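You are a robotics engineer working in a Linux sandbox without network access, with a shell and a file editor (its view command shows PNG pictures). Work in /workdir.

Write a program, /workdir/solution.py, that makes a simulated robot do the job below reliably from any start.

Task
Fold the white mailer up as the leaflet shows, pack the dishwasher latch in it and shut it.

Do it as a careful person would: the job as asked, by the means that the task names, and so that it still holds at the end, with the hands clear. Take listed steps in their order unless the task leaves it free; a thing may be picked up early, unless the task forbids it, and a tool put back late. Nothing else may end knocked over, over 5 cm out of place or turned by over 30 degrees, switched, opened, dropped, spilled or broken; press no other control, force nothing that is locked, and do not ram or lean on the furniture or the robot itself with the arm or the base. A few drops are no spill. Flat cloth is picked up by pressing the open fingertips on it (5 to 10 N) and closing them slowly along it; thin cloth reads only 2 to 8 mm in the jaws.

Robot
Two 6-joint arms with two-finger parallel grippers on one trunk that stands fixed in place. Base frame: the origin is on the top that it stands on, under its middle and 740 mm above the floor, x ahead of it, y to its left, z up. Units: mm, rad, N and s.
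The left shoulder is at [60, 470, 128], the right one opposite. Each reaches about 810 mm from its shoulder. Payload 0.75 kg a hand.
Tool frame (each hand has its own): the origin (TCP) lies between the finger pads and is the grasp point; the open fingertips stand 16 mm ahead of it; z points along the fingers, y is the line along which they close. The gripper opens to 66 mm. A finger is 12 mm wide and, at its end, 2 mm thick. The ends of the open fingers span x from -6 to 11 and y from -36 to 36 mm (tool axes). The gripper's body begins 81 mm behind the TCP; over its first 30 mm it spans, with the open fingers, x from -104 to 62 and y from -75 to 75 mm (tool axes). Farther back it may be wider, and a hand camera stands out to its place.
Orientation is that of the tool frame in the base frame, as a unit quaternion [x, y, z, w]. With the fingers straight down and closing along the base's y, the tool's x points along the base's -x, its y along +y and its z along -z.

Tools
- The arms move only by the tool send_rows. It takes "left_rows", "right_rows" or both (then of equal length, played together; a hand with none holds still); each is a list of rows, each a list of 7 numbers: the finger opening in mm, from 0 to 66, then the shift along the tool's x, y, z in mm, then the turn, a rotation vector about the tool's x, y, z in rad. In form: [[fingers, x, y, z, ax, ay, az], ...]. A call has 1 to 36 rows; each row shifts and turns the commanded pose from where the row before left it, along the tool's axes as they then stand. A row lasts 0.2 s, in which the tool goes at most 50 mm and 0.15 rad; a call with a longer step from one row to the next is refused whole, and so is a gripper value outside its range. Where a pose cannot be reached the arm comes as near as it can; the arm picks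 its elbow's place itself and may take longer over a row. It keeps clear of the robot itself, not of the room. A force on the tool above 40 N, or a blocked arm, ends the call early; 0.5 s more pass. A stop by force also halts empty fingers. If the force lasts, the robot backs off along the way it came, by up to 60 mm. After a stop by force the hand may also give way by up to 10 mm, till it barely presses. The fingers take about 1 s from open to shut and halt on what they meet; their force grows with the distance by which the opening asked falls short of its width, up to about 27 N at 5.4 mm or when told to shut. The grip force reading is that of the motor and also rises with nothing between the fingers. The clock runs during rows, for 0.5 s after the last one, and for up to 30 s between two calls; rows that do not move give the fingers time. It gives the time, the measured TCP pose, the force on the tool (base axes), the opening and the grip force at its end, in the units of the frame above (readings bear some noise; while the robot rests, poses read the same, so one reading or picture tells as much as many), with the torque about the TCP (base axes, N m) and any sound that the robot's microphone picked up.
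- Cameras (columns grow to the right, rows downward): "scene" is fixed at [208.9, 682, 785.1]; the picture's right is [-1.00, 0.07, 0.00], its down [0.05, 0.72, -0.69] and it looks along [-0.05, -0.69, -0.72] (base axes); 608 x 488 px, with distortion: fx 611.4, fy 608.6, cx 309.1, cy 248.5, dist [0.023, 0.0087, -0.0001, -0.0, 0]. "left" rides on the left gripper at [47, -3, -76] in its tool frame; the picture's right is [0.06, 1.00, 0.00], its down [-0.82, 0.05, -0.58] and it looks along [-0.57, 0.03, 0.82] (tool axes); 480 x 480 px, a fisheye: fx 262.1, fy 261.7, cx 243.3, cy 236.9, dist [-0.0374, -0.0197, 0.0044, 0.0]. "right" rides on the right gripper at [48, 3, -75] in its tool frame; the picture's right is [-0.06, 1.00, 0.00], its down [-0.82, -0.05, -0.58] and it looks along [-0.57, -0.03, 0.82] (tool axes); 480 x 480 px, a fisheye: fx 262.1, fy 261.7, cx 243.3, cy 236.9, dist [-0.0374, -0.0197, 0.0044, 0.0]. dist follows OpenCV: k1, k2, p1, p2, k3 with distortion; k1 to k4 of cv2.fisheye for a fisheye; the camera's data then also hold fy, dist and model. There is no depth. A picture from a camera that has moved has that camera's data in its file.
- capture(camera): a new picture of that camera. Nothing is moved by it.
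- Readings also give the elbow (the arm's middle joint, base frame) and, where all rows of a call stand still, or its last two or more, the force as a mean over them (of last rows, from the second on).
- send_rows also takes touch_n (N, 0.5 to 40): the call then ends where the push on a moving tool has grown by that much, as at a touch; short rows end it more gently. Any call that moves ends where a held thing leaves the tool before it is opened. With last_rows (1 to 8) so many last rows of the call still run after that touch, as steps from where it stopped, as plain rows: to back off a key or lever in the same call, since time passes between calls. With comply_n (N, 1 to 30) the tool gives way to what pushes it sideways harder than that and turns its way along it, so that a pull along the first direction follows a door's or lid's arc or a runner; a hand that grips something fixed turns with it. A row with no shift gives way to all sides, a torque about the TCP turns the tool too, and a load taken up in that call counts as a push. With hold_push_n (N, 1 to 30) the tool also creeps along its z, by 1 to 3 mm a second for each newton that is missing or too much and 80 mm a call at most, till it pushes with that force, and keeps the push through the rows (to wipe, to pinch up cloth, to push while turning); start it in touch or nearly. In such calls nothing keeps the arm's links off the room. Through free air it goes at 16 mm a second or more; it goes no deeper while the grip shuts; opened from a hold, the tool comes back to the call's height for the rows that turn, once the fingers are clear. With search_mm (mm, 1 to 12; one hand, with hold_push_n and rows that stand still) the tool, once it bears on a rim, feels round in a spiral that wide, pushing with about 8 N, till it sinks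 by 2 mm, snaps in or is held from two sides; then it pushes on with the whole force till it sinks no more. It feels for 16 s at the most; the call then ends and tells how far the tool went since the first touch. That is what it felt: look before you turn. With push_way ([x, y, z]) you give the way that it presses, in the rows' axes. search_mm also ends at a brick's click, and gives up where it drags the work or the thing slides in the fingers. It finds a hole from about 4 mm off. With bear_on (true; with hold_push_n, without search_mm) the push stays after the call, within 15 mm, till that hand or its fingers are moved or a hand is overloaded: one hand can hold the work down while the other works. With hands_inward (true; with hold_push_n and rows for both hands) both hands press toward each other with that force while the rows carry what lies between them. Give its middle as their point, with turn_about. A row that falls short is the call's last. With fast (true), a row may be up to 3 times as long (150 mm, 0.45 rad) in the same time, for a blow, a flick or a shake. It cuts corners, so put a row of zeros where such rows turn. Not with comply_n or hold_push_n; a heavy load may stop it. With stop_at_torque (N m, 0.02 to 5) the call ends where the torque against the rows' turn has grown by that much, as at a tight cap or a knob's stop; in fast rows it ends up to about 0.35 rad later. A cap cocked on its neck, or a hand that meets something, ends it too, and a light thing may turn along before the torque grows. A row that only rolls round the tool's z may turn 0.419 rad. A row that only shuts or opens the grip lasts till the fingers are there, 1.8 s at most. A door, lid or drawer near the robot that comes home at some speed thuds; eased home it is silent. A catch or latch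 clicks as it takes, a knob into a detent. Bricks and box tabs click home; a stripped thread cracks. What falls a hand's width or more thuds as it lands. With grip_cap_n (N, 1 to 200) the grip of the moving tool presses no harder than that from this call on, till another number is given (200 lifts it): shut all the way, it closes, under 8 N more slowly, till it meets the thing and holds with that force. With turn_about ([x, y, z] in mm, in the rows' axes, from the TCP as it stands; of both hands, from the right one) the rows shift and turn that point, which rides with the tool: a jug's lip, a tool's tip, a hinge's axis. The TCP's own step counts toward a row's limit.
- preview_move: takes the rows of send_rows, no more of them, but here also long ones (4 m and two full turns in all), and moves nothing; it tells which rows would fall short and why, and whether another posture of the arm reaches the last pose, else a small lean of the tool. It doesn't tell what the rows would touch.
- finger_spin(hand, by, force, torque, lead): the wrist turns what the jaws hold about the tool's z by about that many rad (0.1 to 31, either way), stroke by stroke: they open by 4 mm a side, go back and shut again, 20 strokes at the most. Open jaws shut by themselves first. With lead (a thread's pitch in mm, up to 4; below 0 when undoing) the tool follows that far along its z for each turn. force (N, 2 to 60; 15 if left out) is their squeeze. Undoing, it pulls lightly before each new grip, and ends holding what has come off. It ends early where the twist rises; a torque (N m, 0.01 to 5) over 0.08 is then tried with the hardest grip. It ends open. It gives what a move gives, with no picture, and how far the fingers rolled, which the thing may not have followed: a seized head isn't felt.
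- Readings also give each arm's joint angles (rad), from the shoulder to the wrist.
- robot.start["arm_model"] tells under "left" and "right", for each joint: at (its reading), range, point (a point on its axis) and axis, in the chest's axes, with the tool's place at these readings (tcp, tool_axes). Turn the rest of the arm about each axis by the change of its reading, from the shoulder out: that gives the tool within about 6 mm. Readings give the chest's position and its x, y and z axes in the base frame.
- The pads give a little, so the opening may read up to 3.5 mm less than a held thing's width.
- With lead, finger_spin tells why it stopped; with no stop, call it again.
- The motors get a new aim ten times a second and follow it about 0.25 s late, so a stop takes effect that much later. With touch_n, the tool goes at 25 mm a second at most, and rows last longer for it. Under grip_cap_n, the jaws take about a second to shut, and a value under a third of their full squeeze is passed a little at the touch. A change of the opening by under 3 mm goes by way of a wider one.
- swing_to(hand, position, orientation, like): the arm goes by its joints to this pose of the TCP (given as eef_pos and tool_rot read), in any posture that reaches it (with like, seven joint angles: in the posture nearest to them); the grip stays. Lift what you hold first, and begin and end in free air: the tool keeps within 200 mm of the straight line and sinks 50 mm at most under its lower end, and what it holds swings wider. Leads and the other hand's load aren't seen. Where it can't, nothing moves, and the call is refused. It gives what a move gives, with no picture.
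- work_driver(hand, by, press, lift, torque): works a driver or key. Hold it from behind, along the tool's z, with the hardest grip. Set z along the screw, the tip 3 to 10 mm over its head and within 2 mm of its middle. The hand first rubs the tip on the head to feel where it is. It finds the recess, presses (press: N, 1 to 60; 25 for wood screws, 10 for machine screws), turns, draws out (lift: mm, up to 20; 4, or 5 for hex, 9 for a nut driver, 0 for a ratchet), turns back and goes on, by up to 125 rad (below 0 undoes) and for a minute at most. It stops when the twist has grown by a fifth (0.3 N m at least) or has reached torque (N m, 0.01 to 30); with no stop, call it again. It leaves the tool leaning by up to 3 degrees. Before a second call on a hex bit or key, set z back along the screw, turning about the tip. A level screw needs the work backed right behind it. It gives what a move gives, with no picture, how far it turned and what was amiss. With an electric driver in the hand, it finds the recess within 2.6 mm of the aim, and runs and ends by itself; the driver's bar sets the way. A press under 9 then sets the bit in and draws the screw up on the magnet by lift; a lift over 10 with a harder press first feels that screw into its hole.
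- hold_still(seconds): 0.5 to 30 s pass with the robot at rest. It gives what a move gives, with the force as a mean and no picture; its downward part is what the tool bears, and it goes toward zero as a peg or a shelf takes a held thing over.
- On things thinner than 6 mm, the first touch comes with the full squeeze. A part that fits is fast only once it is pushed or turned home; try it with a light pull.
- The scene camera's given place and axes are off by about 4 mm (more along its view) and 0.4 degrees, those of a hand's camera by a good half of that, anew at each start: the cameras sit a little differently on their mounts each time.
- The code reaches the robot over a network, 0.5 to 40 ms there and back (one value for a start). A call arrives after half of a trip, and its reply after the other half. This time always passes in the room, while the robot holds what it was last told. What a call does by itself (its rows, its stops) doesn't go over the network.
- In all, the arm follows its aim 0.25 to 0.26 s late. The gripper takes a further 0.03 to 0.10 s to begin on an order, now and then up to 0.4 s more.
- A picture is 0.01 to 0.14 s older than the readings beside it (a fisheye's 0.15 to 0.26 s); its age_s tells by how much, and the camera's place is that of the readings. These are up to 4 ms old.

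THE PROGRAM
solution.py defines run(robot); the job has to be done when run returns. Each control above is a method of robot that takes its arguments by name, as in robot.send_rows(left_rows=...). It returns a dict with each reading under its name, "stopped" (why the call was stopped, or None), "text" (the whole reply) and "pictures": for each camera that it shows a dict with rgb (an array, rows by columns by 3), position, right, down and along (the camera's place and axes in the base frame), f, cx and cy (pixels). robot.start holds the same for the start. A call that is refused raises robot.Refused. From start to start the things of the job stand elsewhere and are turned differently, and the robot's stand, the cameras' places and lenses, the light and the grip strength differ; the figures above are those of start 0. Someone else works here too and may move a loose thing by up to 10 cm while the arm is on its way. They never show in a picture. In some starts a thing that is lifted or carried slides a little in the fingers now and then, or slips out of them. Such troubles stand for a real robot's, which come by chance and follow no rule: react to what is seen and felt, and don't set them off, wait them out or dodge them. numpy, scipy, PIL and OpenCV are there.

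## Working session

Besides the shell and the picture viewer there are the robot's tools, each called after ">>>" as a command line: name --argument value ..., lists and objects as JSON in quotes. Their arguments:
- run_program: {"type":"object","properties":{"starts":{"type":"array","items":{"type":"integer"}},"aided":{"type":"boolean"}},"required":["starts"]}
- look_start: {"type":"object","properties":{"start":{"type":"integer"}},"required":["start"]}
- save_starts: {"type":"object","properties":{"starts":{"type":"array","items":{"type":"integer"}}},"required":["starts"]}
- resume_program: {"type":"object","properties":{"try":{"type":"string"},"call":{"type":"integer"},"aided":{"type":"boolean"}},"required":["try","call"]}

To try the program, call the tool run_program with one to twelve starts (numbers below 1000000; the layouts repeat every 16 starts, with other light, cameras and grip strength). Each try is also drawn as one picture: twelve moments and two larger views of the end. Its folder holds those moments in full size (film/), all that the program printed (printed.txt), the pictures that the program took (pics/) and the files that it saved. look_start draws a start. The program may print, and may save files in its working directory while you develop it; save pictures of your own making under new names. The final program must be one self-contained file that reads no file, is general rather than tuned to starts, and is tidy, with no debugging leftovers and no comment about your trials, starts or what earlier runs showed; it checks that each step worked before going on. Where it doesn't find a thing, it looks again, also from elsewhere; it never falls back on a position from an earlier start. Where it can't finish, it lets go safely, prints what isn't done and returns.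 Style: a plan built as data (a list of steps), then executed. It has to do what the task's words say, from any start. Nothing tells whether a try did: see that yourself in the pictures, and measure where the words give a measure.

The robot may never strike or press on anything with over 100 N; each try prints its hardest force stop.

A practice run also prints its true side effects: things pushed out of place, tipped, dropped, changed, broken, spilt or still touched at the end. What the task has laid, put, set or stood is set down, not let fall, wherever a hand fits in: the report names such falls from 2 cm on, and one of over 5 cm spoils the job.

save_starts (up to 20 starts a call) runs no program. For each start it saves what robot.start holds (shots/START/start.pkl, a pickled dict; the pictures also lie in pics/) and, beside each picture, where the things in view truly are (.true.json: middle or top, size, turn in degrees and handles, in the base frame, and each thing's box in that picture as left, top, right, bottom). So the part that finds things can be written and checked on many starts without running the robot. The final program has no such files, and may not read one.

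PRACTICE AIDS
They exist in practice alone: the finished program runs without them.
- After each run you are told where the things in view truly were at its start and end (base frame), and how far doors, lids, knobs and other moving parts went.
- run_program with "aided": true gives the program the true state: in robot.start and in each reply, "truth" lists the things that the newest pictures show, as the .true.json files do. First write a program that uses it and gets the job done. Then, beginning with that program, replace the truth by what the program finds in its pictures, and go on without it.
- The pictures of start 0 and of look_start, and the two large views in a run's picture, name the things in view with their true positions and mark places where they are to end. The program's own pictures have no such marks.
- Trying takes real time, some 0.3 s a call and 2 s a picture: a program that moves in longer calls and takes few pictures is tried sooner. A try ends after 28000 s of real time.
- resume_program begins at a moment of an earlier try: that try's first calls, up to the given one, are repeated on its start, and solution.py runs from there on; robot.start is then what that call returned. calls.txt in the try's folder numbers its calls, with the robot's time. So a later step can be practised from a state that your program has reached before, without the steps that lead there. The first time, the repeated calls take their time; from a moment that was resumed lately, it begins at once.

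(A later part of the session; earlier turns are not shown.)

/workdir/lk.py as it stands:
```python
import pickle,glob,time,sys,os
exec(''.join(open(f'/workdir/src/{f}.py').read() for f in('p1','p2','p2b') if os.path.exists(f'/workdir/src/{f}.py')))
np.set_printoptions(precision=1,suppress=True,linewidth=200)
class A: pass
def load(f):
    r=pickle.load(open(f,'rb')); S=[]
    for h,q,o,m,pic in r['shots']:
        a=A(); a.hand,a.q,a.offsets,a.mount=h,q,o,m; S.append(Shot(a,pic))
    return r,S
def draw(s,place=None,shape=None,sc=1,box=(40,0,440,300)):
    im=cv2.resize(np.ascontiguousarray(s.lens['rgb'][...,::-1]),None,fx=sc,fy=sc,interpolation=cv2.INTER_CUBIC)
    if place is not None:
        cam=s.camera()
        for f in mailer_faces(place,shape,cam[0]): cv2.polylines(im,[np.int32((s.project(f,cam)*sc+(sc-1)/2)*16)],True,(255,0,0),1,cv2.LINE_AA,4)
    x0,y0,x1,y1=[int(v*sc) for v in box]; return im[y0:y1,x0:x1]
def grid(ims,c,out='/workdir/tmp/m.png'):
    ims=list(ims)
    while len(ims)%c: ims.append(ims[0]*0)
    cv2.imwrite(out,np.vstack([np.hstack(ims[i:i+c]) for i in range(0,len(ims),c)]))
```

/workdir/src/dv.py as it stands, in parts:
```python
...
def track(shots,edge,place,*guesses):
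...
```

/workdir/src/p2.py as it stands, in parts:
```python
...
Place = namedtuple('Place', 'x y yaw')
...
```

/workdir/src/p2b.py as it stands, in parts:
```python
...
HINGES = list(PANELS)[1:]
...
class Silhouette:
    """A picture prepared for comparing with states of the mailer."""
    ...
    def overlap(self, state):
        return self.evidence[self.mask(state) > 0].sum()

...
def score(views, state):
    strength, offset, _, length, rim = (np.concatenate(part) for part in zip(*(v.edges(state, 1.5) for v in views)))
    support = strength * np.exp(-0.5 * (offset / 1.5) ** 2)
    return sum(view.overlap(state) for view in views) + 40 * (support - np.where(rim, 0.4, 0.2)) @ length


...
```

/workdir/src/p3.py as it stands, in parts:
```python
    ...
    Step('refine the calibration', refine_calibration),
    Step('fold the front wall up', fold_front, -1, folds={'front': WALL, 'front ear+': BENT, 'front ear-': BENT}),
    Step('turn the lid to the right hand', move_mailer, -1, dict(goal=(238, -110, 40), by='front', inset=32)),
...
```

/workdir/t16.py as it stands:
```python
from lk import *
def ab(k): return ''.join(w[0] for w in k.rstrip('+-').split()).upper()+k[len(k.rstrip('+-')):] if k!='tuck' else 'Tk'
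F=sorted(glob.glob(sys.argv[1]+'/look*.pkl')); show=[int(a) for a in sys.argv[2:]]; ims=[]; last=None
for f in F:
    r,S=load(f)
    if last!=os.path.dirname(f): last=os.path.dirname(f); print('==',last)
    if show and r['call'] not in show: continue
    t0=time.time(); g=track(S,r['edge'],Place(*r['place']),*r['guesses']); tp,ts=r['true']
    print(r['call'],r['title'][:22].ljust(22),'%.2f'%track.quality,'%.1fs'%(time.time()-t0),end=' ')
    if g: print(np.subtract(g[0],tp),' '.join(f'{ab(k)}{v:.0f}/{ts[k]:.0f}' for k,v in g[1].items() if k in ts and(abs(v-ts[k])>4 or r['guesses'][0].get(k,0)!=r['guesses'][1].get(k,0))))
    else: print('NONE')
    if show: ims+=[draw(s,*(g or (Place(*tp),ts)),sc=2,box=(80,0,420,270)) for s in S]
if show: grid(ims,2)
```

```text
truly, parts that move: white mailer left front ear turns from 90 (shut) to 0 (open) degrees: -0 at the start, -25 to 159 on the way, 76.6 at the end; white mailer left inner wall turns from 90 (shut) to 0 (open) degrees: 0 at the start, 0 to 1.4 on the way, 0.8 at the end; white mailer left wall top turns from 90 (shut) to 0 (open) degrees: 0 at the start, 0 to 1.8 on the way, 0.7 at the end; white mailer left outer wall turns from 90 (shut) to 0 (open) degrees: -0 at the start, -0.1 to 2.4 on the way, 0.1 at the end; white mailer front wall turns from 90 (shut) to 0 (open) degrees: 0 at the start, 0 to 145.1 on the way, 86.4 at the end; white mailer right inner wall turns from 90 (shut) to 0 (open) degrees: 0 at the start, 0 to 109.6 on the way, 91.8 at the end; white mailer right wall top turns from 90 (shut) to 0 (open) degrees: 0 at the start, 0 to 99.6 on the way, 87.4 at the end; white mailer right front ear turns from 90 (shut) to 0 (open) degrees: -0 at the start, -25 to 156.9 on the way, 89.4 at the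 end
Trying to fold the right ears in: the front ear panel rests at -3 degrees.
Trying to fold the right ears in: the front ear panel rests at -3 degrees.
Trying to fold the right ears in: the front ear panel rests at -3 degrees.
Not done: fold the right ears in; crease the right wall; roll the right wall over; lock the right wall; fold the right wing in; turn the left side to the hands; fold the left wing in; pack the latch; crease the lid; shut the lid

start 41: the program ran to its end; ended at 1049 s after 530 calls; force stops 0; side effects: none; picture: runs/072_start41/film.png
truly, at the start (base frame, mm): white mailer middle [239.0, -42.0, 2.0], turned 101.0 degrees; dishwasher latch middle [283.0, 200.0, 12.0], turned 150.0 degrees; white mailer inside top [235.0, -43.0, 3.0], turned 101.0 degrees; white mailer right front ear middle [295.0, 86.0, 2.0], turned to -0.0 degrees (shut 90.0, open 0.0); white mailer left front ear middle [340.0, -138.0, 2.0], turned to -0.0 degrees (shut 90.0, open 0.0); white mailer left outer wall middle [262.0, -159.0, 2.0], turned to -0.0 degrees (shut 90.0, open 0.0); white mailer left wall top middle [268.0, -187.0, 2.0], turned to 0.0 degrees (shut 90.0, open 0.0); white mailer left inner wall middle [273.0, -215.0, 2.0], turned to 0.0 degrees (shut 90.0, open 0.0); white mailer front wall middle [319.0, -26.0, 2.0], turned to 0.0 degrees (shut 90.0, open 0.0); white mailer right inner wall middle [204.0, 131.0, 2.0], turned to 0.0 degrees (shut 90.0, open 0.0); white mailer right wall top middle [209.0, 103.0, 2.0], turned to 0.0 degrees (shut 90.0, open 0.0); white mailer right outer wall middle [215.0, 75.0, 2.0], turned to -0.0 degrees (shut 90.0, open 0.0); white mailer left back ear middle [182.0, -170.0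, 2.0], turned to 0.0 degrees (shut 90.0, open 0.0); white mailer back wall middle [158.0, -58.0, 2.0], turned to -0.0 degrees (shut 90.0, open 0.0); white mailer left lid wing middle [98.0, -173.0, 2.0], turned to 0.0 degrees (shut 90.0, open 0.0); white mailer right back ear middle [137.0, 54.0, 2.0], turned to 0.0 degrees (shut 90.0, open 0.0)
truly, at the end (base frame, mm): white mailer right wall top middle [233.0, 47.0, 53.0], turned to 88.9 degrees (shut 90.0, open 0.0); white mailer left wall top middle [158.0, -118.0, 53.0], turned to 88.8 degrees (shut 90.0, open 0.0); white mailer right lid wing middle [229.0, 38.0, 32.0], turned to 92.5 degrees (shut 90.0, open 0.0); white mailer right outer wall middle [234.0, 50.0, 27.0], turned to 89.4 degrees (shut 90.0, open 0.0); white mailer right inner wall middle [231.0, 43.0, 28.0], turned to 90.3 degrees (shut 90.0, open 0.0); white mailer left lid wing middle [163.0, -108.0, 32.0], turned to 97.2 degrees (shut 90.0, open 0.0); white mailer left outer wall middle [157.0, -121.0, 27.0], turned to 89.4 degrees (shut 90.0, open 0.0); white mailer left inner wall middle [160.0, -114.0, 28.0], turned to 90.4 degrees (shut 90.0, open 0.0); white mailer lid middle [195.0, -35.0, 50.0], turned to 90.9 degrees (shut 90.0, open 0.0); white mailer front wall middle [248.0, -59.0, 27.0], turned to 86.5 degrees (shut 90.0, open 0.0); white mailer tuck flap middle [245.0, -57.0, 26.0], turned to 88.5 degrees (shut 90.0, open 0.0); white mailer back wall middle [145.0, -12.0, 27.0], turned to 91.5 degrees (shut 90.0, open 0.0)
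truly, parts that move: white mailer right front ear turns from 90 (shut) to 0 (open) degrees: -0 at the start, -27.9 to 158.1 on the way, 89.5 at the end; white mailer left front ear turns from 90 (shut) to 0 (open) degrees: -0 at the start, -27.9 to 157.1 on the way, 89.5 at the end; white mailer left outer wall turns from 90 (shut) to 0 (open) degrees: -0 at the start, -0 to 90.5 on the way, 89.4 at the end; white mailer left wall top turns from 90 (shut) to 0 (open) degrees: 0 at the start, 0 to 103.7 on the way, 88.8 at the end; white mailer left inner wall turns from 90 (shut) to 0 (open) degrees: 0 at the start, 0 to 109.3 on the way, 90.4 at the end; white mailer front wall turns from 90 (shut) to 0 (open) degrees: 0 at the start, 0 to 146.6 on the way, 86.5 at the end; white mailer right inner wall turns from 90 (shut) to 0 (open) degrees: 0 at the start, 0 to 110.6 on the way, 90.3 at the end; white mailer right wall top turns from 90 (shut) to 0 (open) degrees: 0 at the start, 0 to 95.3 on the way, 88.9 at the end
The latch is packed and the mailer is shut.

start 43: the program ran to its end; ended at 922 s after 503 calls; force stops 0; side effects: none; picture: runs/072_start43/film.png
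truly, at the start (base frame, mm): white mailer middle [200.0, -152.0, 2.0], turned 57.0 degrees; dishwasher latch middle [194.0, 173.0, 12.0], turned -146.0 degrees; white mailer inside top [197.0, -150.0, 3.0], turned 57.0 degrees; white mailer right inner wall middle [295.0, -4.0, 2.0], turned to 0.0 degrees (shut 90.0, open 0.0); white mailer right wall top middle [280.0, -27.0, 2.0], turned to 0.0 degrees (shut 90.0, open 0.0); white mailer right outer wall middle [265.0, -52.0, 2.0], turned to -0.0 degrees (shut 90.0, open 0.0); white mailer right front ear middle [330.0, -99.0, 2.0], turned to -0.0 degrees (shut 90.0, open 0.0); white mailer right back ear middle [194.0, -12.0, 2.0], turned to 0.0 degrees (shut 90.0, open 0.0); white mailer right lid wing middle [116.0, 21.0, 2.0], turned to 0.0 degrees (shut 90.0, open 0.0); white mailer front wall middle [269.0, -196.0, 2.0], turned to 0.0 degrees (shut 90.0, open 0.0); white mailer back wall middle [131.0, -108.0, 2.0], turned to -0.0 degrees (shut 90.0, open 0.0); white mailer left front ear middle [206.0, -292.0, 2.0], turned to -0.0 degrees (shut 90.0, open 0.0); white mailer left outer wall middle [136.0, -252.0, 2.0], turned to -0.0 degrees (shut 90.0, open 0.0); white mailer left wall top middle [120.0, -276.0, 2.0], turned to 0.0 degrees (shut 90.0, open 0.0); white mailer lid middle [63.0, -64.0, 2.0], turned to -0.0 degrees (shut 90.0, open 0.0); white mailer left inner wall middle [105.0, -300.0, 2.0], turned to 0.0 degrees (shut 90.0, open 0.0)
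truly, at the end (base frame, mm): white mailer middle [212.0, 17.0, 2.0], turned 114.0 degrees; dishwasher latch middle [89.0, 290.0, 12.0], turned 135.0 degrees; white mailer inside top [208.0, 16.0, 3.0], turned 114.0 degrees; white mailer left lid wing middle [202.0, -97.0, 109.0], turned to 4.0 degrees (shut 90.0, open 0.0); white mailer tuck flap middle [159.0, -6.0, 184.0], turned to 0.1 degrees (shut 90.0, open 0.0); white mailer right lid wing middle [119.0, 86.0, 109.0], turned to 1.1 degrees (shut 90.0, open 0.0); white mailer left inner wall middle [255.0, -79.0, 61.0], turned to 83.6 degrees (shut 90.0, open 0.0); white mailer right wall top middle [175.0, 100.0, 53.0], turned to 84.9 degrees (shut 90.0, open 0.0); white mailer lid middle [160.0, -6.0, 108.0], turned to 0.2 degrees (shut 90.0, open 0.0); white mailer front wall middle [263.0, 40.0, 27.0], turned to 91.5 degrees (shut 90.0, open 0.0); white mailer left outer wall middle [257.0, -82.0, 22.0], turned to 52.1 degrees (shut 90.0, open 0.0); white mailer right inner wall middle [177.0, 96.0, 28.0], turned to 94.2 degrees (shut 90.0, open 0.0); white mailer right outer wall middle [174.0, 103.0, 27.0], turned to 89.5 degrees (shut 90.0, open 0.0); white mailer left back ear middle [220.0, -78.0, 26.0], turned to 89.1 degrees (shut 90.0, open 0.0); white mailer left front ear middle [277.0, -52.0, 25.0], turned to 89.0 degrees (shut 90.0, open 0.0); white mailer back wall middle [160.0, -6.0, 27.0], turned to 89.6 degrees (shut 90.0, open 0.0)
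truly, parts that move: white mailer right inner wall turns from 90 (shut) to 0 (open) degrees: 0 at the start, 0 to 110.5 on the way, 94.2 at the end; white mailer right wall top turns from 90 (shut) to 0 (open) degrees: 0 at the start, 0 to 98.6 on the way, 84.9 at the end; white mailer right outer wall turns from 90 (shut) to 0 (open) degrees: -0 at the start, -0.1 to 90.3 on the way, 89.5 at the end; white mailer right front ear turns from 90 (shut) to 0 (open) degrees: -0 at the start, -25.8 to 158.1 on the way, 89.5 at the end; white mailer right back ear turns from 90 (shut) to 0 (open) degrees: 0 at the start, -4.2 to 149.4 on the way, 89.5 at the end; white mailer right lid wing turns from 90 (shut) to 0 (open) degrees: 0 at the start, 0 to 1.5 on the way, 1.1 at the end; white mailer front wall turns from 90 (shut) to 0 (open) degrees: 0 at the start, 0 to 145.4 on the way, 91.5 at the end; white mailer back wall turns from 90 (shut) to 0 (open) degrees: -0 at the start, -0 to 91.6 on the way, 89.6 at the end
Trying to roll the right wall over: the outer panel rests at 52 degrees.
Trying to roll the right wall over: the outer panel rests at 49 degrees.
Trying to roll the right wall over: the outer panel rests at 49 degrees.
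Not done: roll the right wall over; lock the right wall; fold the right wing in; turn the left side to the hands; fold the left wing in; pack the latch; crease the lid; shut the lid

start 44: the program ran to its end; ended at 1045 s after 520 calls; force stops 0; side effects: none; picture: runs/072_start44/film.png
truly, at the start (base frame, mm): white mailer middle [130.0, -202.0, 2.0], turned 102.0 degrees; dishwasher latch middle [60.0, 148.0, 12.0], turned 100.0 degrees; white mailer inside top [126.0, -203.0, 3.0], turned 102.0 degrees; white mailer left front ear middle [233.0, -298.0, 2.0], turned to -0.0 degrees (shut 90.0, open 0.0); white mailer left inner wall middle [167.0, -375.0, 2.0], turned to 0.0 degrees (shut 90.0, open 0.0); white mailer left wall top middle [161.0, -347.0, 2.0], turned to 0.0 degrees (shut 90.0, open 0.0); white mailer left outer wall middle [155.0, -319.0, 2.0], turned to -0.0 degrees (shut 90.0, open 0.0); white mailer left back ear middle [75.0, -331.0, 2.0], turned to 0.0 degrees (shut 90.0, open 0.0); white mailer front wall middle [210.0, -185.0, 2.0], turned to 0.0 degrees (shut 90.0, open 0.0); white mailer left lid wing middle [-10.0, -335.0, 2.0], turned to 0.0 degrees (shut 90.0, open 0.0); white mailer back wall middle [50.0, -220.0, 2.0], turned to -0.0 degrees (shut 90.0, open 0.0)
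truly, at the end (base frame, mm): white mailer right wall top middle [226.0, 46.0, 53.0], turned to 85.1 degrees (shut 90.0, open 0.0); white mailer left wall top middle [151.0, -118.0, 53.0], turned to 81.5 degrees (shut 90.0, open 0.0); white mailer right lid wing middle [222.0, 38.0, 32.0], turned to 91.8 degrees (shut 90.0, open 0.0); white mailer right outer wall middle [227.0, 49.0, 27.0], turned to 89.5 degrees (shut 90.0, open 0.0); white mailer right inner wall middle [224.0, 42.0, 28.0], turned to 94.1 degrees (shut 90.0, open 0.0); white mailer left lid wing middle [156.0, -109.0, 32.0], turned to 98.3 degrees (shut 90.0, open 0.0); white mailer left inner wall middle [152.0, -115.0, 29.0], turned to 97.6 degrees (shut 90.0, open 0.0); white mailer left outer wall middle [149.0, -121.0, 27.0], turned to 89.5 degrees (shut 90.0, open 0.0); white mailer lid middle [188.0, -36.0, 50.0], turned to 90.9 degrees (shut 90.0, open 0.0); white mailer front wall middle [241.0, -60.0, 27.0], turned to 85.5 degrees (shut 90.0, open 0.0); white mailer tuck flap middle [237.0, -58.0, 26.0], turned to 88.5 degrees (shut 90.0, open 0.0); white mailer back wall middle [137.0, -13.0, 27.0], turned to 91.5 degrees (shut 90.0, open 0.0)
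truly, parts that move: white mailer left front ear turns from 90 (shut) to 0 (open) degrees: -0 at the start, -27.9 to 155.1 on the way, 89.5 at the end; white mailer left inner wall turns from 90 (shut) to 0 (open) degrees: 0 at the start, 0 to 109.5 on the way, 97.6 at the end; white mailer left wall top turns from 90 (shut) to 0 (open) degrees: 0 at the start, 0 to 104 on the way, 81.5 at the end; white mailer left outer wall turns from 90 (shut) to 0 (open) degrees: -0 at the start, -0.1 to 89.9 on the way, 89.5 at the end; white mailer left back ear turns from 90 (shut) to 0 (open) degrees: 0 at the start, -5.5 to 155.9 on the way, 89.5 at the end; white mailer front wall turns from 90 (shut) to 0 (open) degrees: 0 at the start, 0 to 146.2 on the way, 85.5 at the end; white mailer left lid wing turns from 90 (shut) to 0 (open) degrees: 0 at the start, 0 to 164 on the way, 98.3 at the end; white mailer back wall turns from 90 (shut) to 0 (open) degrees: -0 at the start, -0 to 91.5 on the way, 91.5 at the end
The latch is packed and the mailer is shut.

start 47: the program ran to its end; ended at 884 s after 472 calls; force stops 1, the hardest at 40 N; side effects: none; picture: runs/072_start47/film.png
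truly, at the start (base frame, mm): white mailer middle [192.0, -152.0, 2.0], turned 104.0 degrees; dishwasher latch middle [102.0, 274.0, 12.0], turned 56.0 degrees; white mailer inside top [188.0, -153.0, 3.0], turned 104.0 degrees; white mailer right front ear middle [242.0, -21.0, 2.0], turned to -0.0 degrees (shut 90.0, open 0.0); white mailer left front ear middle [298.0, -244.0, 2.0], turned to -0.0 degrees (shut 90.0, open 0.0); white mailer front wall middle [271.0, -132.0, 2.0], turned to 0.0 degrees (shut 90.0, open 0.0); white mailer left outer wall middle [220.0, -267.0, 2.0], turned to -0.0 degrees (shut 90.0, open 0.0); white mailer left wall top middle [227.0, -295.0, 2.0], turned to 0.0 degrees (shut 90.0, open 0.0); white mailer left inner wall middle [234.0, -323.0, 2.0], turned to 0.0 degrees (shut 90.0, open 0.0); white mailer right wall top middle [156.0, -8.0, 2.0], turned to 0.0 degrees (shut 90.0, open 0.0); white mailer right inner wall middle [149.0, 19.0, 2.0], turned to 0.0 degrees (shut 90.0, open 0.0); white mailer right outer wall middle [163.0, -36.0, 2.0], turned to -0.0 degrees (shut 90.0, open 0.0); white mailer left back ear middle [141.0, -283.0, 2.0], turned to 0.0 degrees (shut 90.0, open 0.0); white mailer back wall middle [112.0, -172.0, 2.0], turned to -0.0 degrees (shut 90.0, open 0.0); white mailer right back ear middle [86.0, -60.0, 2.0], turned to 0.0 degrees (shut 90.0, open 0.0); white mailer left lid wing middle [57.0, -289.0, 2.0], turned to 0.0 degrees (shut 90.0, open 0.0)
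truly, at the end (base frame, mm): white mailer middle [198.0, 43.0, 2.0], turned 114.0 degrees; dishwasher latch middle [102.0, 274.0, 12.0], turned 56.0 degrees; white mailer inside top [194.0, 41.0, 3.0], turned 114.0 degrees; white mailer left lid wing middle [190.0, -71.0, 109.0], turned to 6.1 degrees (shut 90.0, open 0.0); white mailer tuck flap middle [147.0, 20.0, 184.0], turned to 0.0 degrees (shut 90.0, open 0.0); white mailer right lid wing middle [106.0, 111.0, 109.0], turned to 3.1 degrees (shut 90.0, open 0.0); white mailer left inner wall middle [240.0, -51.0, 57.0], turned to 83.5 degrees (shut 90.0, open 0.0); white mailer left wall top middle [250.0, -71.0, 45.0], turned to 23.6 degrees (shut 90.0, open 0.0); white mailer right wall top middle [160.0, 125.0, 53.0], turned to 83.6 degrees (shut 90.0, open 0.0); white mailer lid middle [146.0, 19.0, 108.0], turned to 0.7 degrees (shut 90.0, open 0.0); white mailer left outer wall middle [243.0, -57.0, 22.0], turned to 52.2 degrees (shut 90.0, open 0.0); white mailer front wall middle [248.0, 66.0, 27.0], turned to 91.5 degrees (shut 90.0, open 0.0); white mailer left back ear middle [206.0, -53.0, 26.0], turned to 89.6 degrees (shut 90.0, open 0.0); white mailer right inner wall middle [162.0, 121.0, 28.0], turned to 95.6 degrees (shut 90.0, open 0.0); white mailer right outer wall middle [159.0, 128.0, 27.0], turned to 89.5 degrees (shut 90.0, open 0.0); white mailer left front ear middle [263.0, -26.0, 25.0], turned to 89.2 degrees (shut 90.0, open 0.0)
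truly, parts that move: white mailer right front ear turns from 90 (shut) to 0 (open) degrees: -0 at the start, -26.1 to 158.9 on the way, 89.5 at the end; white mailer left front ear turns from 90 (shut) to 0 (open) degrees: -0 at the start, -26.1 to 158 on the way, 89.2 at the end; white mailer front wall turns from 90 (shut) to 0 (open) degrees: 0 at the start, 0 to 145.5 on the way, 91.5 at the end; white mailer left outer wall turns from 90 (shut) to 0 (open) degrees: -0 at the start, -0 to 90.6 on the way, 52.2 at the end; white mailer left wall top turns from 90 (shut) to 0 (open) degrees: 0 at the start, -0.3 to 98.1 on the way, 23.6 at the end; white mailer left inner wall turns from 90 (shut) to 0 (open) degrees: 0 at the start, 0 to 144.1 on the way, 83.5 at the end; white mailer right wall top turns from 90 (shut) to 0 (open) degrees: 0 at the start, 0 to 96.6 on the way, 83.6 at the end; white mailer right inner wall turns from 90 (shut) to 0 (open) degrees: 0 at the start, 0 to 110.1 on the way, 95.6 at the end
Trying to roll the right wall over: the move was stopped: stopped in row 4 (right hand): the force on the tool passed its limit at 40 N (the readings are from after the stop); the commanded pose is now the measured one.
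Trying to roll the right wall over: the outer panel rests at 50 degrees.
Trying to roll the right wall over: the outer panel rests at 48 degrees.
Not done: roll the right wall over; lock the right wall; fold the right wing in; turn the left side to the hands; fold the left wing in; pack the latch; crease the lid; shut the lid
```

```bash
cd /workdir; cat rl.sh l.sh; ./rl.sh '072_start32' + 'crease the left' | head -60
```

```text
#!/bin/bash
# rl.sh GLOB SIDE(+/-) [from-regex]: log with only that side's panels
o='-'; [ "$2" = - ] && o='\+'
for d in /workdir/runs/$1; do echo "=== $(basename $d)"; sed -n "/${3:-.}/,\$p" $d/log.txt | sed -E "s/ (FE$o|BE$o|W.|L|Tk|[TIO]$o)-?[0-9]+//g; s/; the commanded.*//" | cut -c1-140; done
#!/bin/bash
# l.sh RUNGLOB [regex to keep]
for d in /workdir/runs/$1; do echo "=== $(basename $d)"; grep -E "${2:-.}" $d/log.txt | cut -c1-${3:-200}; done
=== 072_start32
-- 9 crease the left wall, after call 243 
     go 247 f(-0 -2 -0)g40.0 n(-2 -1 0)g66.1 (207 -111 -25) F79 FE+92 B81 BE+90
     go 248 f(-0 -2 -1)g2.0 (208 -111 -25) F79 FE+92 B81 BE+90
     go 249 f(0 -1 -1)g2.0 (208 -110 -25) t8 F82 FE+92 B80 BE+90
     go 250 n(0 0 0)g66.1 (208 -111 -25) t8 F82 FE+92 B80 BE+90
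     go 251 f(2 -0 0)g2.0 (210 -110 -25) t1 F88 FE+92 O+9 T+4 I+4 B80 BE+90
     go 252 f(1 -2 -1)g40.0 (209 -112 -25) t3 F86 FE+92 O+3 B80 BE+90
     go 255 f(-0 -1 -0)g0.0 (209 -113 -25) t3 F86 FE+92 O+3 B80 BE+90
     go 256 f(-1 -2 -1)g0.0 (208 -112 -25) F86 FE+92 O+10 T+5 I+4 B79 BE+90
     go 257 n(-2 2 -1)g36.2 (208 -112 -25) F86 FE+92 O+14 T+6 I+6 B79 BE+90
     go 258 n(-1 3 -2)g2.3 (208 -112 -25) F86 FE+92 O+21 T+16 I+3 B79 BE+90
     go 259 n(-1 -2 4)g2.2 (208 -113 -25) F86 FE+92 O+8 T+100 I+4 B79 BE+90
     go 261 n(-1 1 -2)g2.2 (208 -113 -25) F86 FE+92 O+28 T+67 B79 BE+90
     go 262 n(0 -1 -1)g35.8 (208 -113 -25) F86 FE+92 O+17 T+58 B79 BE+90
     go 263 f(1 -0 0)g0.0 (207 -114 -25) F86 FE+92 O+17 T+58 B79 BE+90
   saw 270 q0.98 err (4.1 -1.9 -0.5) | true (207 -114 -25) F86 FE+92 O+17 T+58 B79 BE+90
-- 10 roll the left wall over, after call 270 
     go 274 f(-1 -1 -1)g0.0 (207 -114 -25) F86 FE+92 O+17 T+58 B79 BE+90
     go 275 f(-1 -2 -0)g0.0 (207 -114 -25) F86 FE+92 O+17 T+58 B79 BE+90
     go 276 n(-0 1 0)g65.9 (207 -114 -25) F86 FE+92 O+17 T+58 B79 BE+90
     go 277 n(3 2 -1)g66.1 (207 -114 -25) F86 FE+92 O+84 T+58 B79 BE+90
     go 278 n(-2 1 -6)g44.6 (207 -114 -25) F86 FE+92 O+87 T+74 I+57 B81 BE+89
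     go 279 f(1 0 -1)g0.0 (207 -114 -25) F86 FE+92 O+87 T+76 I+56 B81 BE+89
     go 280 n(-3 -0 -8)g30.4 (207 -112 -25) F86 FE+90 O+88 T+69 I+84 B82 BE+89
     go 281 n(-3 1 -7)g24.5 (209 -106 -25) F86 FE+90 O+89 T+45 I+113 B82 BE+89
     go 284 n(-3 2 -0)g23.4 (210 -105 -25) F86 FE+90 O+89 T+40 I+119 B82 BE+89
     go 286 n(-2 1 -0)g23.4 (210 -107 -25) F86 FE+90 O+89 T+40 I+119 B82 BE+89
     go 288 n(2 2 -1)g65.9 f(-1 1 0)g0.0 (204 -126 -27) F86 FE+90 O+61 T+52 I+64 B82 BE+84
     go 289 n(2 1 -0)g65.9 (197 -134 -26) F86 FE+90 O+52 T+52 I+64 B82 BE+83
   saw 295 q0.97 err (4.9 -1.6 -0.2) FE+127/90 | true (197 -134 -26) F86 FE+90 O+52 T+52 I+64 B81 BE+83
   FAILED 295 the outer panel rests at 50 degrees (197 -134 -26) F86 FE+90 O+52 T+52 I+64 B81 BE+83
   saw 304 q0.97 err (4.6 -1.5 -0.2) FE+127/90 | true (197 -134 -26) F86 FE+90 O+52 T+52 I+64 B81 BE+83
-- 10 roll the left wall over, after call 304 
     go 308 f(-1 -1 1)g0.0 (197 -134 -26) F86 FE+90 O+52 T+52 I+64 B81 BE+83
     go 309 f(-2 -2 -1)g0.0 (197 -134 -26) F86 FE+90 O+52 T+52 I+64 B81 BE+83
     go 310 n(-1 -1 -1)g65.9 (197 -134 -26) F86 FE+90 O+52 T+52 I+64 B81 BE+83
     go 311 n(2 1 1)g66.1 (197 -134 -26) F86 FE+90 O+85 T+51 I+64 B80 BE+88
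   STOP 312 stopped in row 9 (left hand): the held thing left the tool
     go 316 n(1 2 -7)g41.4 (197 -135 -26) F86 FE+90 O+85 T+37 I+100 B82 BE+88
     go 317 f(0 0 -0)g0.0 (197 -134 -26) F86 FE+90 O+86 T+44 I+97 B83 BE+89
     go 318 n(-3 -1 -7)g29.0 (198 -133 -26) F86 FE+90 O+88 T+58 I+98 B83 BE+89
     go 319 n(-3 2 -8)g8.6 (198 -132 -26) F85 FE+90 O+90 T+66 I+114 B83 BE+90
     go 322 n(-2 3 0)g8.6 (198 -131 -26) F85 FE+90 O+90 T+67 I+113 B83 BE+90
     go 324 n(0 1 -1)g15.8 (201 -130 -26) F85 FE+89 O+89 T+65 I+107 B82 BE+89
     go 326 n(3 3 -1)g66.1 f(0 1 0)g0.0 (193 -147 -27) F85 FE+89 O+59 T+40 I+72 B80 BE+87
     go 327 n(1 1 1)g66.1 (185 -154 -26) F85 FE+89 O+52 T+40 I+72 B80 BE+87
   saw 333 q0.97 err (5.1 -1.2 -0.5) FE+47/89 BE+33/87 I+83/72 | true (185 -154 -26) F85 FE+89 O+52 T+40 I+72 B80 BE+87
   FAILED 333 the outer panel rests at 50 degrees (185 -154 -26) F85 FE+89 O+52 T+40 I+72 B80 BE+87
   saw 342 q0.97 err (4.9 -1.5 -0.5) FE+48/89 BE+32/87 I+81/72 | true (185 -154 -26) F85 FE+89 O+52 T+40 I+72 B80 BE+87
-- 7 turn the left side to the hands, after call 342 
     go 346 n(-1 1 -0)g38.0 (185 -154 -26) F85 FE+89 O+52 T+40 I+72 B80 BE+87
     go 347 n(-2 1 -1)g2.0 (184 -153 -27) F85 FE+89 O+52 T+40 I+72 B79 BE+87
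     go 348 n(-1 -0 -1)g2.0 (185 -153 -26) t4 F81 FE+89 O+52 T+40 I+72 B79 BE+87
     go 350 n(0 0 -1)g2.0 (211 -108 -25) F85 FE+89 O+52 T+40 I+72 B78 BE+87
     go 351 n(0 1 1)g38.0 (211 -107 -25) F85 FE+89 O+52 T+40 I+72 B78 BE+87
   saw 357 q0.97 err (4.4 -1.9 -0.0) FE+48/89 BE+31/87 I+81/72 | true (211 -107 -25) F85 FE+89 O+52 T+40 I+72 B78 BE+87
-- 10 roll the left wall over, after call 357 
     go 361 f(-1 -2 -1)g0.0 (211 -107 -25) F85 FE+89 O+52 T+40 I+72 B78 BE+87
     go 362 f(-2 -2 -0)g0.0 (211 -107 -25) F85 FE+89 O+52 T+40 I+72 B78 BE+87
```

```bash
cd /workdir; ./rl.sh '072_start43' - 'crease the right' | head -40;  ./rl.sh '072_start47' - 'crease the right' | head -40
```

```text
=== 072_start43
-- 14 crease the right wall, after call 343 
     go 347 f(0 -0 0)g40.0 n(-1 1 -1)g66.1 (221 -5 24) F87 B88 FE-76 BE-90
     go 348 f(-0 -1 -2)g8.5 (221 -4 25) F87 B88 FE-76 BE-90
     go 349 f(0 -0 -1)g8.5 (221 -3 25) t8 F87 B88 FE-76 BE-90
     go 350 n(-2 -1 0)g66.1 (220 -3 24) t8 F87 B88 FE-76 BE-90
     go 351 f(-0 -1 0)g8.3 (221 -5 25) t1 F87 B88 FE-76 O-7 T-3 I-3 BE-90
     go 352 f(0 0 1)g40.3 (222 -4 25) t4 F87 B88 FE-76 O-3 T-2 BE-90
     go 356 f(-2 -3 1)g0.0 (222 -4 25) t4 F87 B88 FE-76 O-3 T-2 BE-90
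     go 357 f(-2 -2 1)g0.0 (222 -4 25) F87 B88 FE-76 O-10 T-5 I-4 BE-90
     go 358 n(-0 1 0)g36.5 (222 -4 25) F87 B88 FE-76 O-15 T-7 I-6 BE-90
     go 359 n(-0 3 -2)g2.2 (222 -4 25) F87 B88 FE-76 O-22 T-11 I-7 BE-90
     go 360 n(1 -4 1)g2.2 (222 -4 25) F87 B88 FE-76 O-5 T-100 I-7 BE-90
     go 362 n(0 -1 -1)g2.2 (222 -4 25) F86 B88 FE-82 O-29 T-64 BE-90
     go 363 n(0 0 -1)g35.6 (222 -4 25) F86 B88 FE-82 O-17 T-59 BE-90
     go 364 f(-1 0 -2)g0.0 (222 -2 25) F86 B88 FE-82 O-17 T-59 BE-90
   saw 371 q0.98 err (4.0 3.2 0.6) | true (222 -2 25) F86 B88 FE-82 O-17 T-59 BE-90
-- 15 roll the right wall over, after call 371 
     go 376 f(-1 -0 0)g0.0 (222 -2 25) F86 B88 FE-82 O-17 T-59 BE-90
     go 377 f(-2 -1 0)g0.0 (222 -3 25) F86 B88 FE-82 O-17 T-58 BE-90
     go 378 n(-2 -0 -0)g65.5 (222 -3 25) F86 B88 FE-82 O-17 T-58 BE-90
     go 379 n(1 3 -0)g65.9 (222 -3 25) F86 B88 FE-88 O-81 T-58 BE-90
   STOP 380 stopped in row 9 (right hand): the held thing left the tool
     go 384 n(-0 -1 1)g41.6 (222 -2 25) F86 B88 FE-91 O-79 T-72 I-48 BE-90
   STOP 385 stopped in row 12 (right hand): the held thing left the tool
     go 389 f(-1 0 -0)g0.0 (222 -3 25) F86 B88 FE-91 O-80 T-71 I-52 BE-90
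   STOP 390 stopped in row 4 (right hand): the held thing left the tool
     go 394 n(-3 -0 -8)g29.9 (222 -6 25) t3 F86 B88 FE-89 O-87 T-55 I-96 BE-89
     go 395 n(-2 2 -7)g21.2 (225 -13 25) t1 F86 B88 FE-90 O-90 T-31 I-130 BE-90
     go 398 n(-5 5 -3)g20.9 (224 -16 25) F86 B88 FE-90 O-90 T-29 I-132 BE-90
     go 400 n(-2 3 -1)g20.9 (226 -13 25) t1 F86 B88 FE-90 O-90 T-29 I-132 BE-90
     go 402 n(0 1 -0)g66.1 f(0 -1 -1)g0.0 (216 10 26) F86 B88 FE-88 O-58 T-46 I-74 BE-89
     go 403 n(2 1 0)g66.1 (212 16 25) F86 B88 FE-88 O-52 T-46 I-74 BE-89
   saw 409 q0.97 err (4.6 2.8 1.2) FE-109/88 BE--3/89 T-55/46 | true (212 16 25) F86 B87 FE-88 O-52 T-46 I-74 BE-89
   FAILED 409 the outer panel rests at 52 degrees (212 16 25) F86 B87 FE-88 O-52 T-46 I-74 BE-89
   saw 418 q0.97 err (4.2 3.3 1.2)/94 FE-109/88 BE--3/89 T-55/46 | true (212 16 25) F86 B87 FE-88 O-52 T-46 I-74 BE-89
-- 15 roll the right wall over, after call 418 
     go 422 f(-0 0 1)g0.0 (212 16 25) F86 B87 FE-88 O-52 T-46 I-74 BE-89
     go 423 f(0 -1 1)g0.0 (212 16 25) F86 B87 FE-88 O-52 T-46 I-74 BE-89
     go 424 n(-1 0 1)g66.1 (212 16 25) F86 B87 FE-88 O-52 T-46 I-74 BE-89
=== 072_start47
-- 14 crease the right wall, after call 330 
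     go 334 f(-1 1 -1)g40.0 n(-2 -0 1)g66.0 (218 -3 25) FE-93 F84 BE-92 B87
     go 335 f(-1 1 -2)g8.3 (218 -3 25) FE-93 F84 BE-92 B87
     go 336 f(-1 -0 -1)g8.3 (217 -1 25) t8 FE-93 F84 BE-92 B87
     go 337 n(-3 -1 -1)g66.0 (217 0 25) t8 FE-93 F84 BE-92 B87
     go 338 f(-1 0 -1)g8.3 (217 -3 25) t1 FE-93 F84 O-8 T-4 I-3 BE-92 B87
     go 339 f(-0 1 -1)g40.2 (218 -3 25) t4 FE-93 F84 O-3 BE-92 B87
     go 343 f(-2 2 2)g0.0 (218 -2 25) t4 FE-93 F84 O-3 BE-92 B87
     go 344 f(-2 -0 1)g0.0 (218 -2 25) FE-93 F84 O-10 T-5 I-4 BE-92 B87
     go 345 n(-0 -1 -1)g36.6 (218 -2 25) FE-93 F84 O-15 T-6 I-6 BE-92 B87
     go 346 n(0 1 -2)g2.3 (218 -2 25) FE-93 F84 O-22 T-16 I-3 BE-92 B87
     go 347 n(1 -1 4)g2.8 (218 -1 25) FE-93 F84 O-8 T-89 I-14 BE-92 B87
     go 349 n(1 1 0)g2.1 (218 -1 25) FE-93 F84 O-30 T-66 BE-92 B87
     go 350 n(3 0 2)g35.9 (218 -1 25) FE-93 F84 O-17 T-56 BE-92 B87
     go 351 f(-0 0 2)g0.0 (218 1 25) FE-93 F84 O-17 T-56 BE-92 B87
   saw 358 q0.98 err (4.4 -0.2 0.1)/89 | true (218 1 25) FE-93 F84 O-16 T-56 BE-92 B87
-- 15 roll the right wall over, after call 358 
     go 363 f(-3 -2 -2)g0.0 (218 1 25) FE-93 F84 O-16 T-56 BE-92 B87
     go 364 f(-3 -1 1)g0.0 (218 0 25) FE-93 F84 O-16 T-56 BE-92 B87
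     go 365 n(-2 -0 -1)g65.8 (218 0 25) FE-93 F84 O-16 T-56 BE-92 B87
     go 366 n(1 5 -3)g66.0 (218 1 25) FE-93 F84 O-80 T-55 BE-92 B87
     go 367 n(3 3 7)g48.1 (219 1 25) FE-107 F86 O-66 T-38 I-82 BE-92 B87
     go 368 f(-1 1 1)g0.0 (219 3 25) FE-104 F87 O-67 T-13 I-107 BE-92 B87
     go 369 n(8 -10 22)g44.4 (220 9 25) FE-120 F92 O-78 I-118 BE-92 B87
     go 370 n(7 -16 22)g44.2 (219 7 25) FE-118 F92 O-78 I-118 BE-92 B87
   STOP 373 stopped in row 4 (right hand): the force on the tool passed its limit at 40 N (the readings are from after the stop); th
   FAILED 373 the move was stopped: stopped in row 4 (right hand): the force on the tool passed its limit at 40 N (the readings are from aft
   saw 387 q0.96 err (4.0 0.5 -0.0) F82/92 FE-2/93 T-49/15 I-41/67 | true (208 26 26) FE-93 F92 O-42 T-15 I-67 BE-92 B87
-- 12 turn the right side to the hands, after call 387 
     go 391 n(-1 0 -1)g38.0 (208 26 26) FE-93 F92 O-42 T-15 I-67 BE-92 B87
     go 392 n(-1 1 -2)g8.5 (207 26 26) FE-93 F92 O-42 T-15 I-67 BE-92 B87
     go 393 n(-1 -1 0)g8.5 (208 25 26) FE-93 F92 O-42 T-15 I-67 BE-92 B87
     go 395 n(-0 1 -1)g8.5 (216 -5 25) FE-93 F92 O-42 T-15 I-67 BE-92 B87
     go 396 n(-1 -1 2)g38.4 (216 -5 25) FE-93 F92 O-42 T-15 I-67 BE-92 B87
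   saw 402 q0.96 err (5.1 -0.1 -0.5) F82/92/90 FE-2/93 T-48/15 I-41/67 | true (216 -5 25) FE-93 F92 O-42 T-15 I-67 BE-92 B87
-- 15 roll the right wall over, after call 402 
     go 407 f(-4 -1 -1)g0.0 (216 -5 25) FE-93 F92 O-42 T-15 I-67 BE-92 B87
     go 408 f(-4 -2 1)g0.0 (217 -5 25) FE-93 F92 O-42 T-15 I-67 BE-92 B87
     go 409 n(-2 -2 -2)g65.8 (217 -5 25) FE-93 F92 O-40 T-28 I-75 BE-92 B87
```

```bash
cd /workdir; for s in 32 33 34 35 37 38 39 40 41 43 44 47; do for side in left right; do sg=+; o='-'; [ $side = right ] && sg=- && o='\+'; echo -n "$s$sg "; awk "/roll the $side/{c++} c==1" runs/072_start$s/log.txt | grep -v STOP | grep ' go ' | sed -n '4p;5p;7p;8p;9p' | sed -E "s/ (FE$o|BE$o|W.|L|Tk|[TIO]$o)-?[0-9]+//g; s/ (F|B|BE.|FE.)[0-9]+//g; s/ +go [0-9]+ n//; s/ \([0-9]+ -?[0-9]+ -?[0-9]+\)//; s/\+//g; s/([OTI])-/\1/g" | tr '\n' '|'; echo; done; done | cut -c1-200
```

```text
32+ (3 2 -1)g66.1 O84 T58|(-2 1 -6)g44.6 O87 T74 I57|(-3 -0 -8)g30.4 O88 T69 I84|(-3 1 -7)g24.5 O89 T45 I113|(-3 2 -0)g23.4 O89 T40 I119|
32- 
33+ (1 3 0)g66.1 T60 O89|(1 1 -4)g41.0 T75 O91 I50|(-3 -1 -8)g30.8 T92 O88 I62|(-2 1 -8)g8.6 T71 O90 I109|(-2 2 -1)g8.5 T74 O90 I107|
33- 
34+ (2 2 0)g65.9 O86 T58|(-1 0 -3)g42.0 O88 T72 I55|(-3 -1 -7)g24.9 O88 T76 I86|(-2 2 -8)g8.4 O90 T70 I110|(-2 3 -1)g8.6 O90 T72 I108|
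34- (2 3 -2)g65.9 O80 T59|(-3 -0 -3)g41.6 O84 T79 I49|(-2 -2 -4)g27.4 O89 T98 I60|(-2 0 -3)g8.6 O90 T71 I109|(-3 2 -0)g8.7 O90 T81 I100|
35+ (3 2 2)g66.0 T57 O86|(-1 0 -4)g42.3 I56 T72 O87|(-3 -1 -9)g26.7 I83 T76 O88|(-4 2 -9)g8.3 I110 T70 O90|(-4 3 -1)g8.3 I110 T70 O90|
35- (1 2 -0)g65.6 O84 T60|(-3 -0 -3)g42.0 O85 T82 I45|(-2 -2 -6)g25.8 O88 T88 I72|(-2 1 -6)g8.3 O90 T71 I109|(-2 3 0)g8.3 O90 T79 I102|
37+ (2 3 -2)g65.8 T55 O86|(-0 2 -5)g44.2 I59 T71 O87|(-2 -0 -8)g27.3 I86 T72 O88|(-3 1 -8)g8.4 I110 T70 O90|(-2 2 -0)g8.4 I110 T70 O90|
37- (0 1 -0)g65.8 O84 T60|(-1 -2 -1)g41.5 O82 T71 I54|(-3 -2 -4)g27.1 O89 T98 I61|(-2 2 -4)g8.3 O90 T72 I108|(-2 3 4)g8.3 O90 T74 I107|
38+ (3 3 -0)g65.9 O84 T59|(0 2 -5)g41.8 O87 T70 I64|(-2 -1 -7)g24.8 O88 T73 I88|(-2 1 -8)g8.5 O90 T70 I110|(-3 2 1)g8.5 O90 T72 I108|
38- 
39+ (3 2 0)g65.9 T60 O88|(-1 3 -6)g44.8 I63 T68 O87|(-3 -1 -8)g30.2 I85 T70 O88|(-3 2 -8)g8.2 I110 T70 O90|(-3 3 -0)g8.6 I109 T71 O90|
39- (0 2 -1)g65.9 O84 T57|(-1 1 -4)g41.0 O86 T87 I40|(-2 -1 -4)g30.0 O89 T97 I58|(-3 2 -4)g8.2 O90 T70 I110|(-2 3 -1)g8.9 O90 T80 I100|
40+ (3 2 1)g66.0 T57 O84|(2 1 -2)g40.0 I68 T63 O86|(-3 -1 -8)g27.6 I82 T76 O88|(-2 1 -8)g8.5 I110 T70 O90|(-2 3 -0)g8.7 I108 T72 O90|
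40- 
41+ (2 4 0)g66.0 T54 O84|(1 3 -2)g41.1 I56 T72 O87|(-2 -0 -5)g26.8 I87 T72 O88|(-3 1 -7)g8.3 I110 T70 O90|(-3 2 -1)g8.8 I104 T76 O90|
41- (2 2 1)g66.0 O84 T60|(-3 -1 -2)g41.3 O84 T80 I45|(-2 -2 -5)g26.5 O89 T98 I61|(-4 1 -6)g8.6 O90 T71 I109|(-4 2 2)g8.3 O90 T74 I106|
43+ (4 1 1)g65.9 T57 O85|(0 1 -4)g41.6 I63 T68 O87|(-3 -1 -7)g29.9 I87 T68 O88|(-2 2 -8)g8.3 I110 T70 O90|(-2 3 -0)g8.6 I110 T70 O90|
43- (1 3 -0)g65.9 O81 T58|(-0 -1 1)g41.6 O79 T72 I48|(-3 -0 -8)g29.9 t3 O87 T55 I96|(-2 2 -7)g21.2 t1 O90 T31 I130|(-5 5 -3)g20.9 O90 T29 I132|
44+ (3 1 -0)g66.0 O87 T59|(0 1 -5)g40.9 I62 O87 T68|(-1 -1 -8)g27.3 I84 O88 T74|(-2 1 -8)g8.1 I109 O90 T71|(-2 3 -0)g8.7 I108 O90 T72|
44- (3 1 -1)g66.0 T60 O84|(1 -1 1)g41.2 I41 T79 O84|(-2 -2 -4)g27.3 I61 T97 O89|(-3 -1 -4)g8.1 I110 T71 O90|(-3 2 -1)g9.0 I99 T81 O90|
47+ (1 3 1)g66.0 T55 O87|(-1 1 -4)g41.6 T74 I53 O88|(-2 -1 -7)g27.1 t1 T79 I80 O88|(-3 2 -9)g8.3 T70 I110 O90|(-2 3 -0)g8.3 T70 I110 O90|
47- (1 5 -3)g66.0 O80 T55|(3 3 7)g48.1 O66 T38 I82|(8 -10 22)g44.4 O78 I118|(7 -16 22)g44.2 O78 I118|(-1 0 -1)g38.0 O42 T15 I67|
```

```bash
cd /workdir; grep -h -E "saw|^-- 1[23]" runs/072_start33/log.txt | tail -9 | cut -c1-170; c=$(grep FAILED runs/072_start33/log.txt | head -1 | awk '{print $2}'); python3 t16.py runs/072_start33 $c
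```

```text
   saw 316 q0.97 err (-5.7 -1.2 -0.5) | true (227 -4 25) FE+90 F86 FE--13 T+88 O+90 I+92 BE+89 B84 W-4 W+9
-- 13 fold the right ears in, after call 316 
   saw 341 q0.96 err (-5.9 -0.2 -0.4) O+82/89 FE--1/77 BE-85/92 | true (227 -3 25) FE+90 F87 FE-77 T+88 O+89 I+92 BE-92 BE+90 B87 W-7 W+9
   saw 350 q0.96 err (-5.9 -0.3 -0.3) O+81/89 FE--1/77 BE-85/92 | true (227 -3 25) FE+90 F87 FE-77 T+88 O+89 I+92 BE-92 BE+90 B87 W-7 W+9
-- 13 fold the right ears in, after call 350 
   saw 375 q0.96 err (-6.3 -1.0 -0.5) O+81/89 FE--1/77 | true (227 0 25) FE+89 F86 FE-77 T+88 O+89 I+91 BE-93 BE+90 B87 W-7 W+9
   saw 384 q0.96 err (-6.4 -1.1 -0.5) O+81/89 FE--1/77 | true (227 0 25) FE+89 F86 FE-77 T+88 O+89 I+91 BE-93 BE+90 B87 W-7 W+9
-- 13 fold the right ears in, after call 384 
   saw 409 q0.96 err (-6.0 -0.4 -0.5) O+81/89 FE--1/96 | true (226 1 25) FE+89 F86 FE-96 T+88 O+89 I+91 BE-93 BE+90 B87 W-7 W+9
== runs/072_start33
341 fold the right ears in 0.96 0.7s [-5.9 -0.2 -0.4] O+82/89 FE--1/77 BE-85/92
```

View /workdir/tmp/m.png

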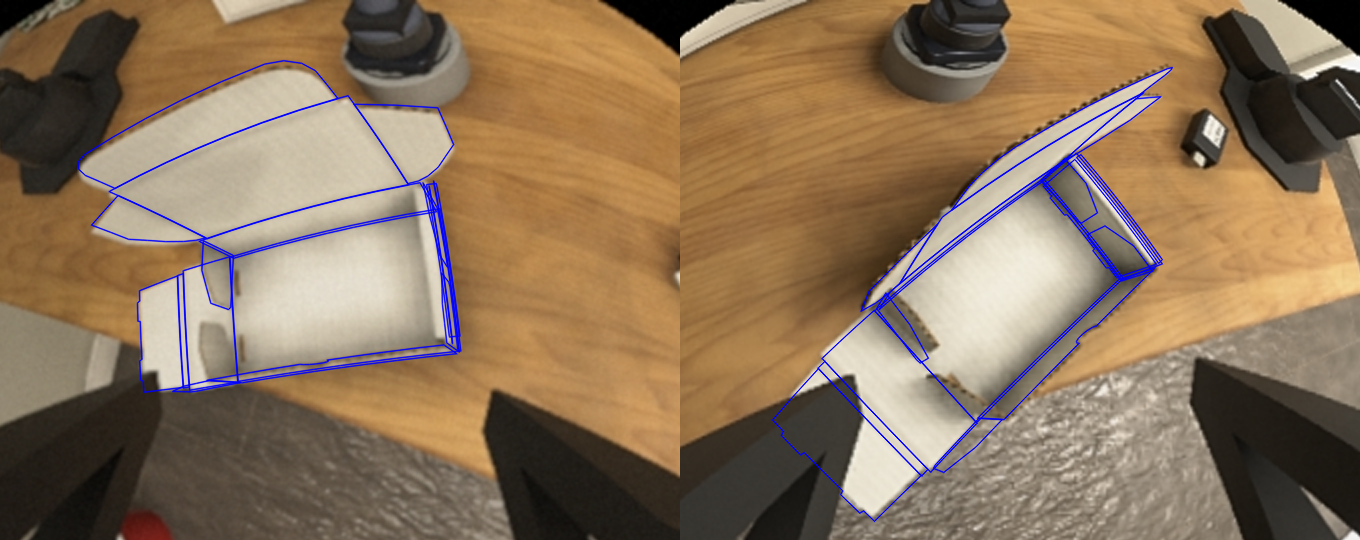

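```bash
cd /workdir; cat > t19.py <<'E'
from lk import *
def curve(f,name,angles):
    r,S=load(f); g=track(S,r['edge'],Place(*r['place']),*r['guesses']); V=[Silhouette(s,r['edge']) for s in S]
    st=np.array([*g[0],*(g[1][n] for n in HINGES)]); i=3+HINGES.index(name); out=[]
    for a in angles:
        t=st.copy(); t[i]=a; o=sum(v.overlap(t) for v in V); out.append((o,score(V,t)-o))
    out=np.array(out); out-=out[0]
    print(f[5:],name,'true',r['true'][1][name],'got %.0f'%g[1][name]); print('  overlap',out[:,0].round()); print('  edges  ',out[:,1].round())
A_=[-14,-7,0,7,14,28,42,56,63,70,77,84,91,98,105,119]
print(A_)
for s in (33,38,40,37,34,35):
    for f in sorted(glob.glob(f'runs/072_start{s}/look*.pkl')):
        if pickle.load(open(f,'rb'))['title']=='fold the right ears in': curve(f,'front ear-',A_); break
for s in (33,38):
    for f in sorted(glob.glob(f'runs/072_start{s}/look*.pkl')):
        if pickle.load(open(f,'rb'))['title'].startswith('turn the right side'): curve(f,'front ear-',A_); break
E
python3 t19.py
```

```text
[-14, -7, 0, 7, 14, 28, 42, 56, 63, 70, 77, 84, 91, 98, 105, 119]
072_start33/look341.pkl front ear- true 76.6 got -1
  overlap [ 0.  4. 10. 14. 18. 17. 14. 17. 17. 18. 18. 16. 16. 16. 16. 15.]
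  edges   [  0. 103. 137.  32.  49.  37.  33.  41.  66.  31.  50.  68.  45. -41. -24. -89.]
072_start38/look341.pkl front ear- true 75.2 got -3
  overlap [ 0.  8. 21. 29. 33. 40. 46. 45. 44. 44. 45. 45. 45. 47. 47. 47.]
  edges   [  0. 130. 136.  24.  34.  19.  37.  15.  69.  86. 103. 102.  64.   1.   6. -45.]
072_start40/look342.pkl front ear- true 74.4 got -3
  overlap [ 0.  7. 17. 26. 33. 36. 38. 37. 37. 37. 37. 37. 37. 37. 38. 38.]
  edges   [   0.  106.  131.   35.   46.   28.    4.    4.   53.   81.   60.   78.   31.  -33.  -54. -105.]
072_start37/look328.pkl front ear- true 75.9 got -2
  overlap [ 0.  6. 16. 26. 33. 39. 49. 45. 44. 44. 44. 44. 44. 44. 47. 47.]
  edges   [  0. 129. 141.  24.  16.  21.   3.  18.  65.  92. 107. 107.  77.  15.  21. -44.]
072_start34/look336.pkl front ear- true 74.6 got 80
  overlap [  0.  79. 196. 282. 360. 420. 446. 437. 436. 434. 433. 441. 445. 445. 443. 443.]
  edges   [  0. 112. 219. 117. 106. 148. 188. 178. 228. 286. 288. 274. 214. 169. 188. 125.]
072_start35/look342.pkl front ear- true 74.7 got 79
  overlap [  0.  77. 108.  86.  71.  84. 111. 111. 112. 112. 112. 112. 112. 117. 117. 117.]
  edges   [  0.  77. 183.  38.  29.  53.  89.  74. 140. 212. 216. 175. 119.  72.  85.  10.]
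072_start33/look316.pkl front ear- true -13.3 got -14
  overlap [ 0. -1. -3.  2.  9. 15. 17. 16. 16. 16. 16. 16. 16. 16. 16. 16.]
  edges   [   0.   53.   15.  -12.    5.  -20. -114. -116. -120. -151. -132.  -82.  -80. -112. -114. -166.]
072_start38/look316.pkl front ear- true -11.9 got -12
  overlap [ 0.  3.  5. 11. 15. 23. 26. 26. 26. 26. 26. 26. 26. 26. 26. 26.]
  edges   [   0.   53.   30.  -13.   16.  -26. -117. -151. -145. -143. -168. -154. -130. -153. -150. -209.]
```

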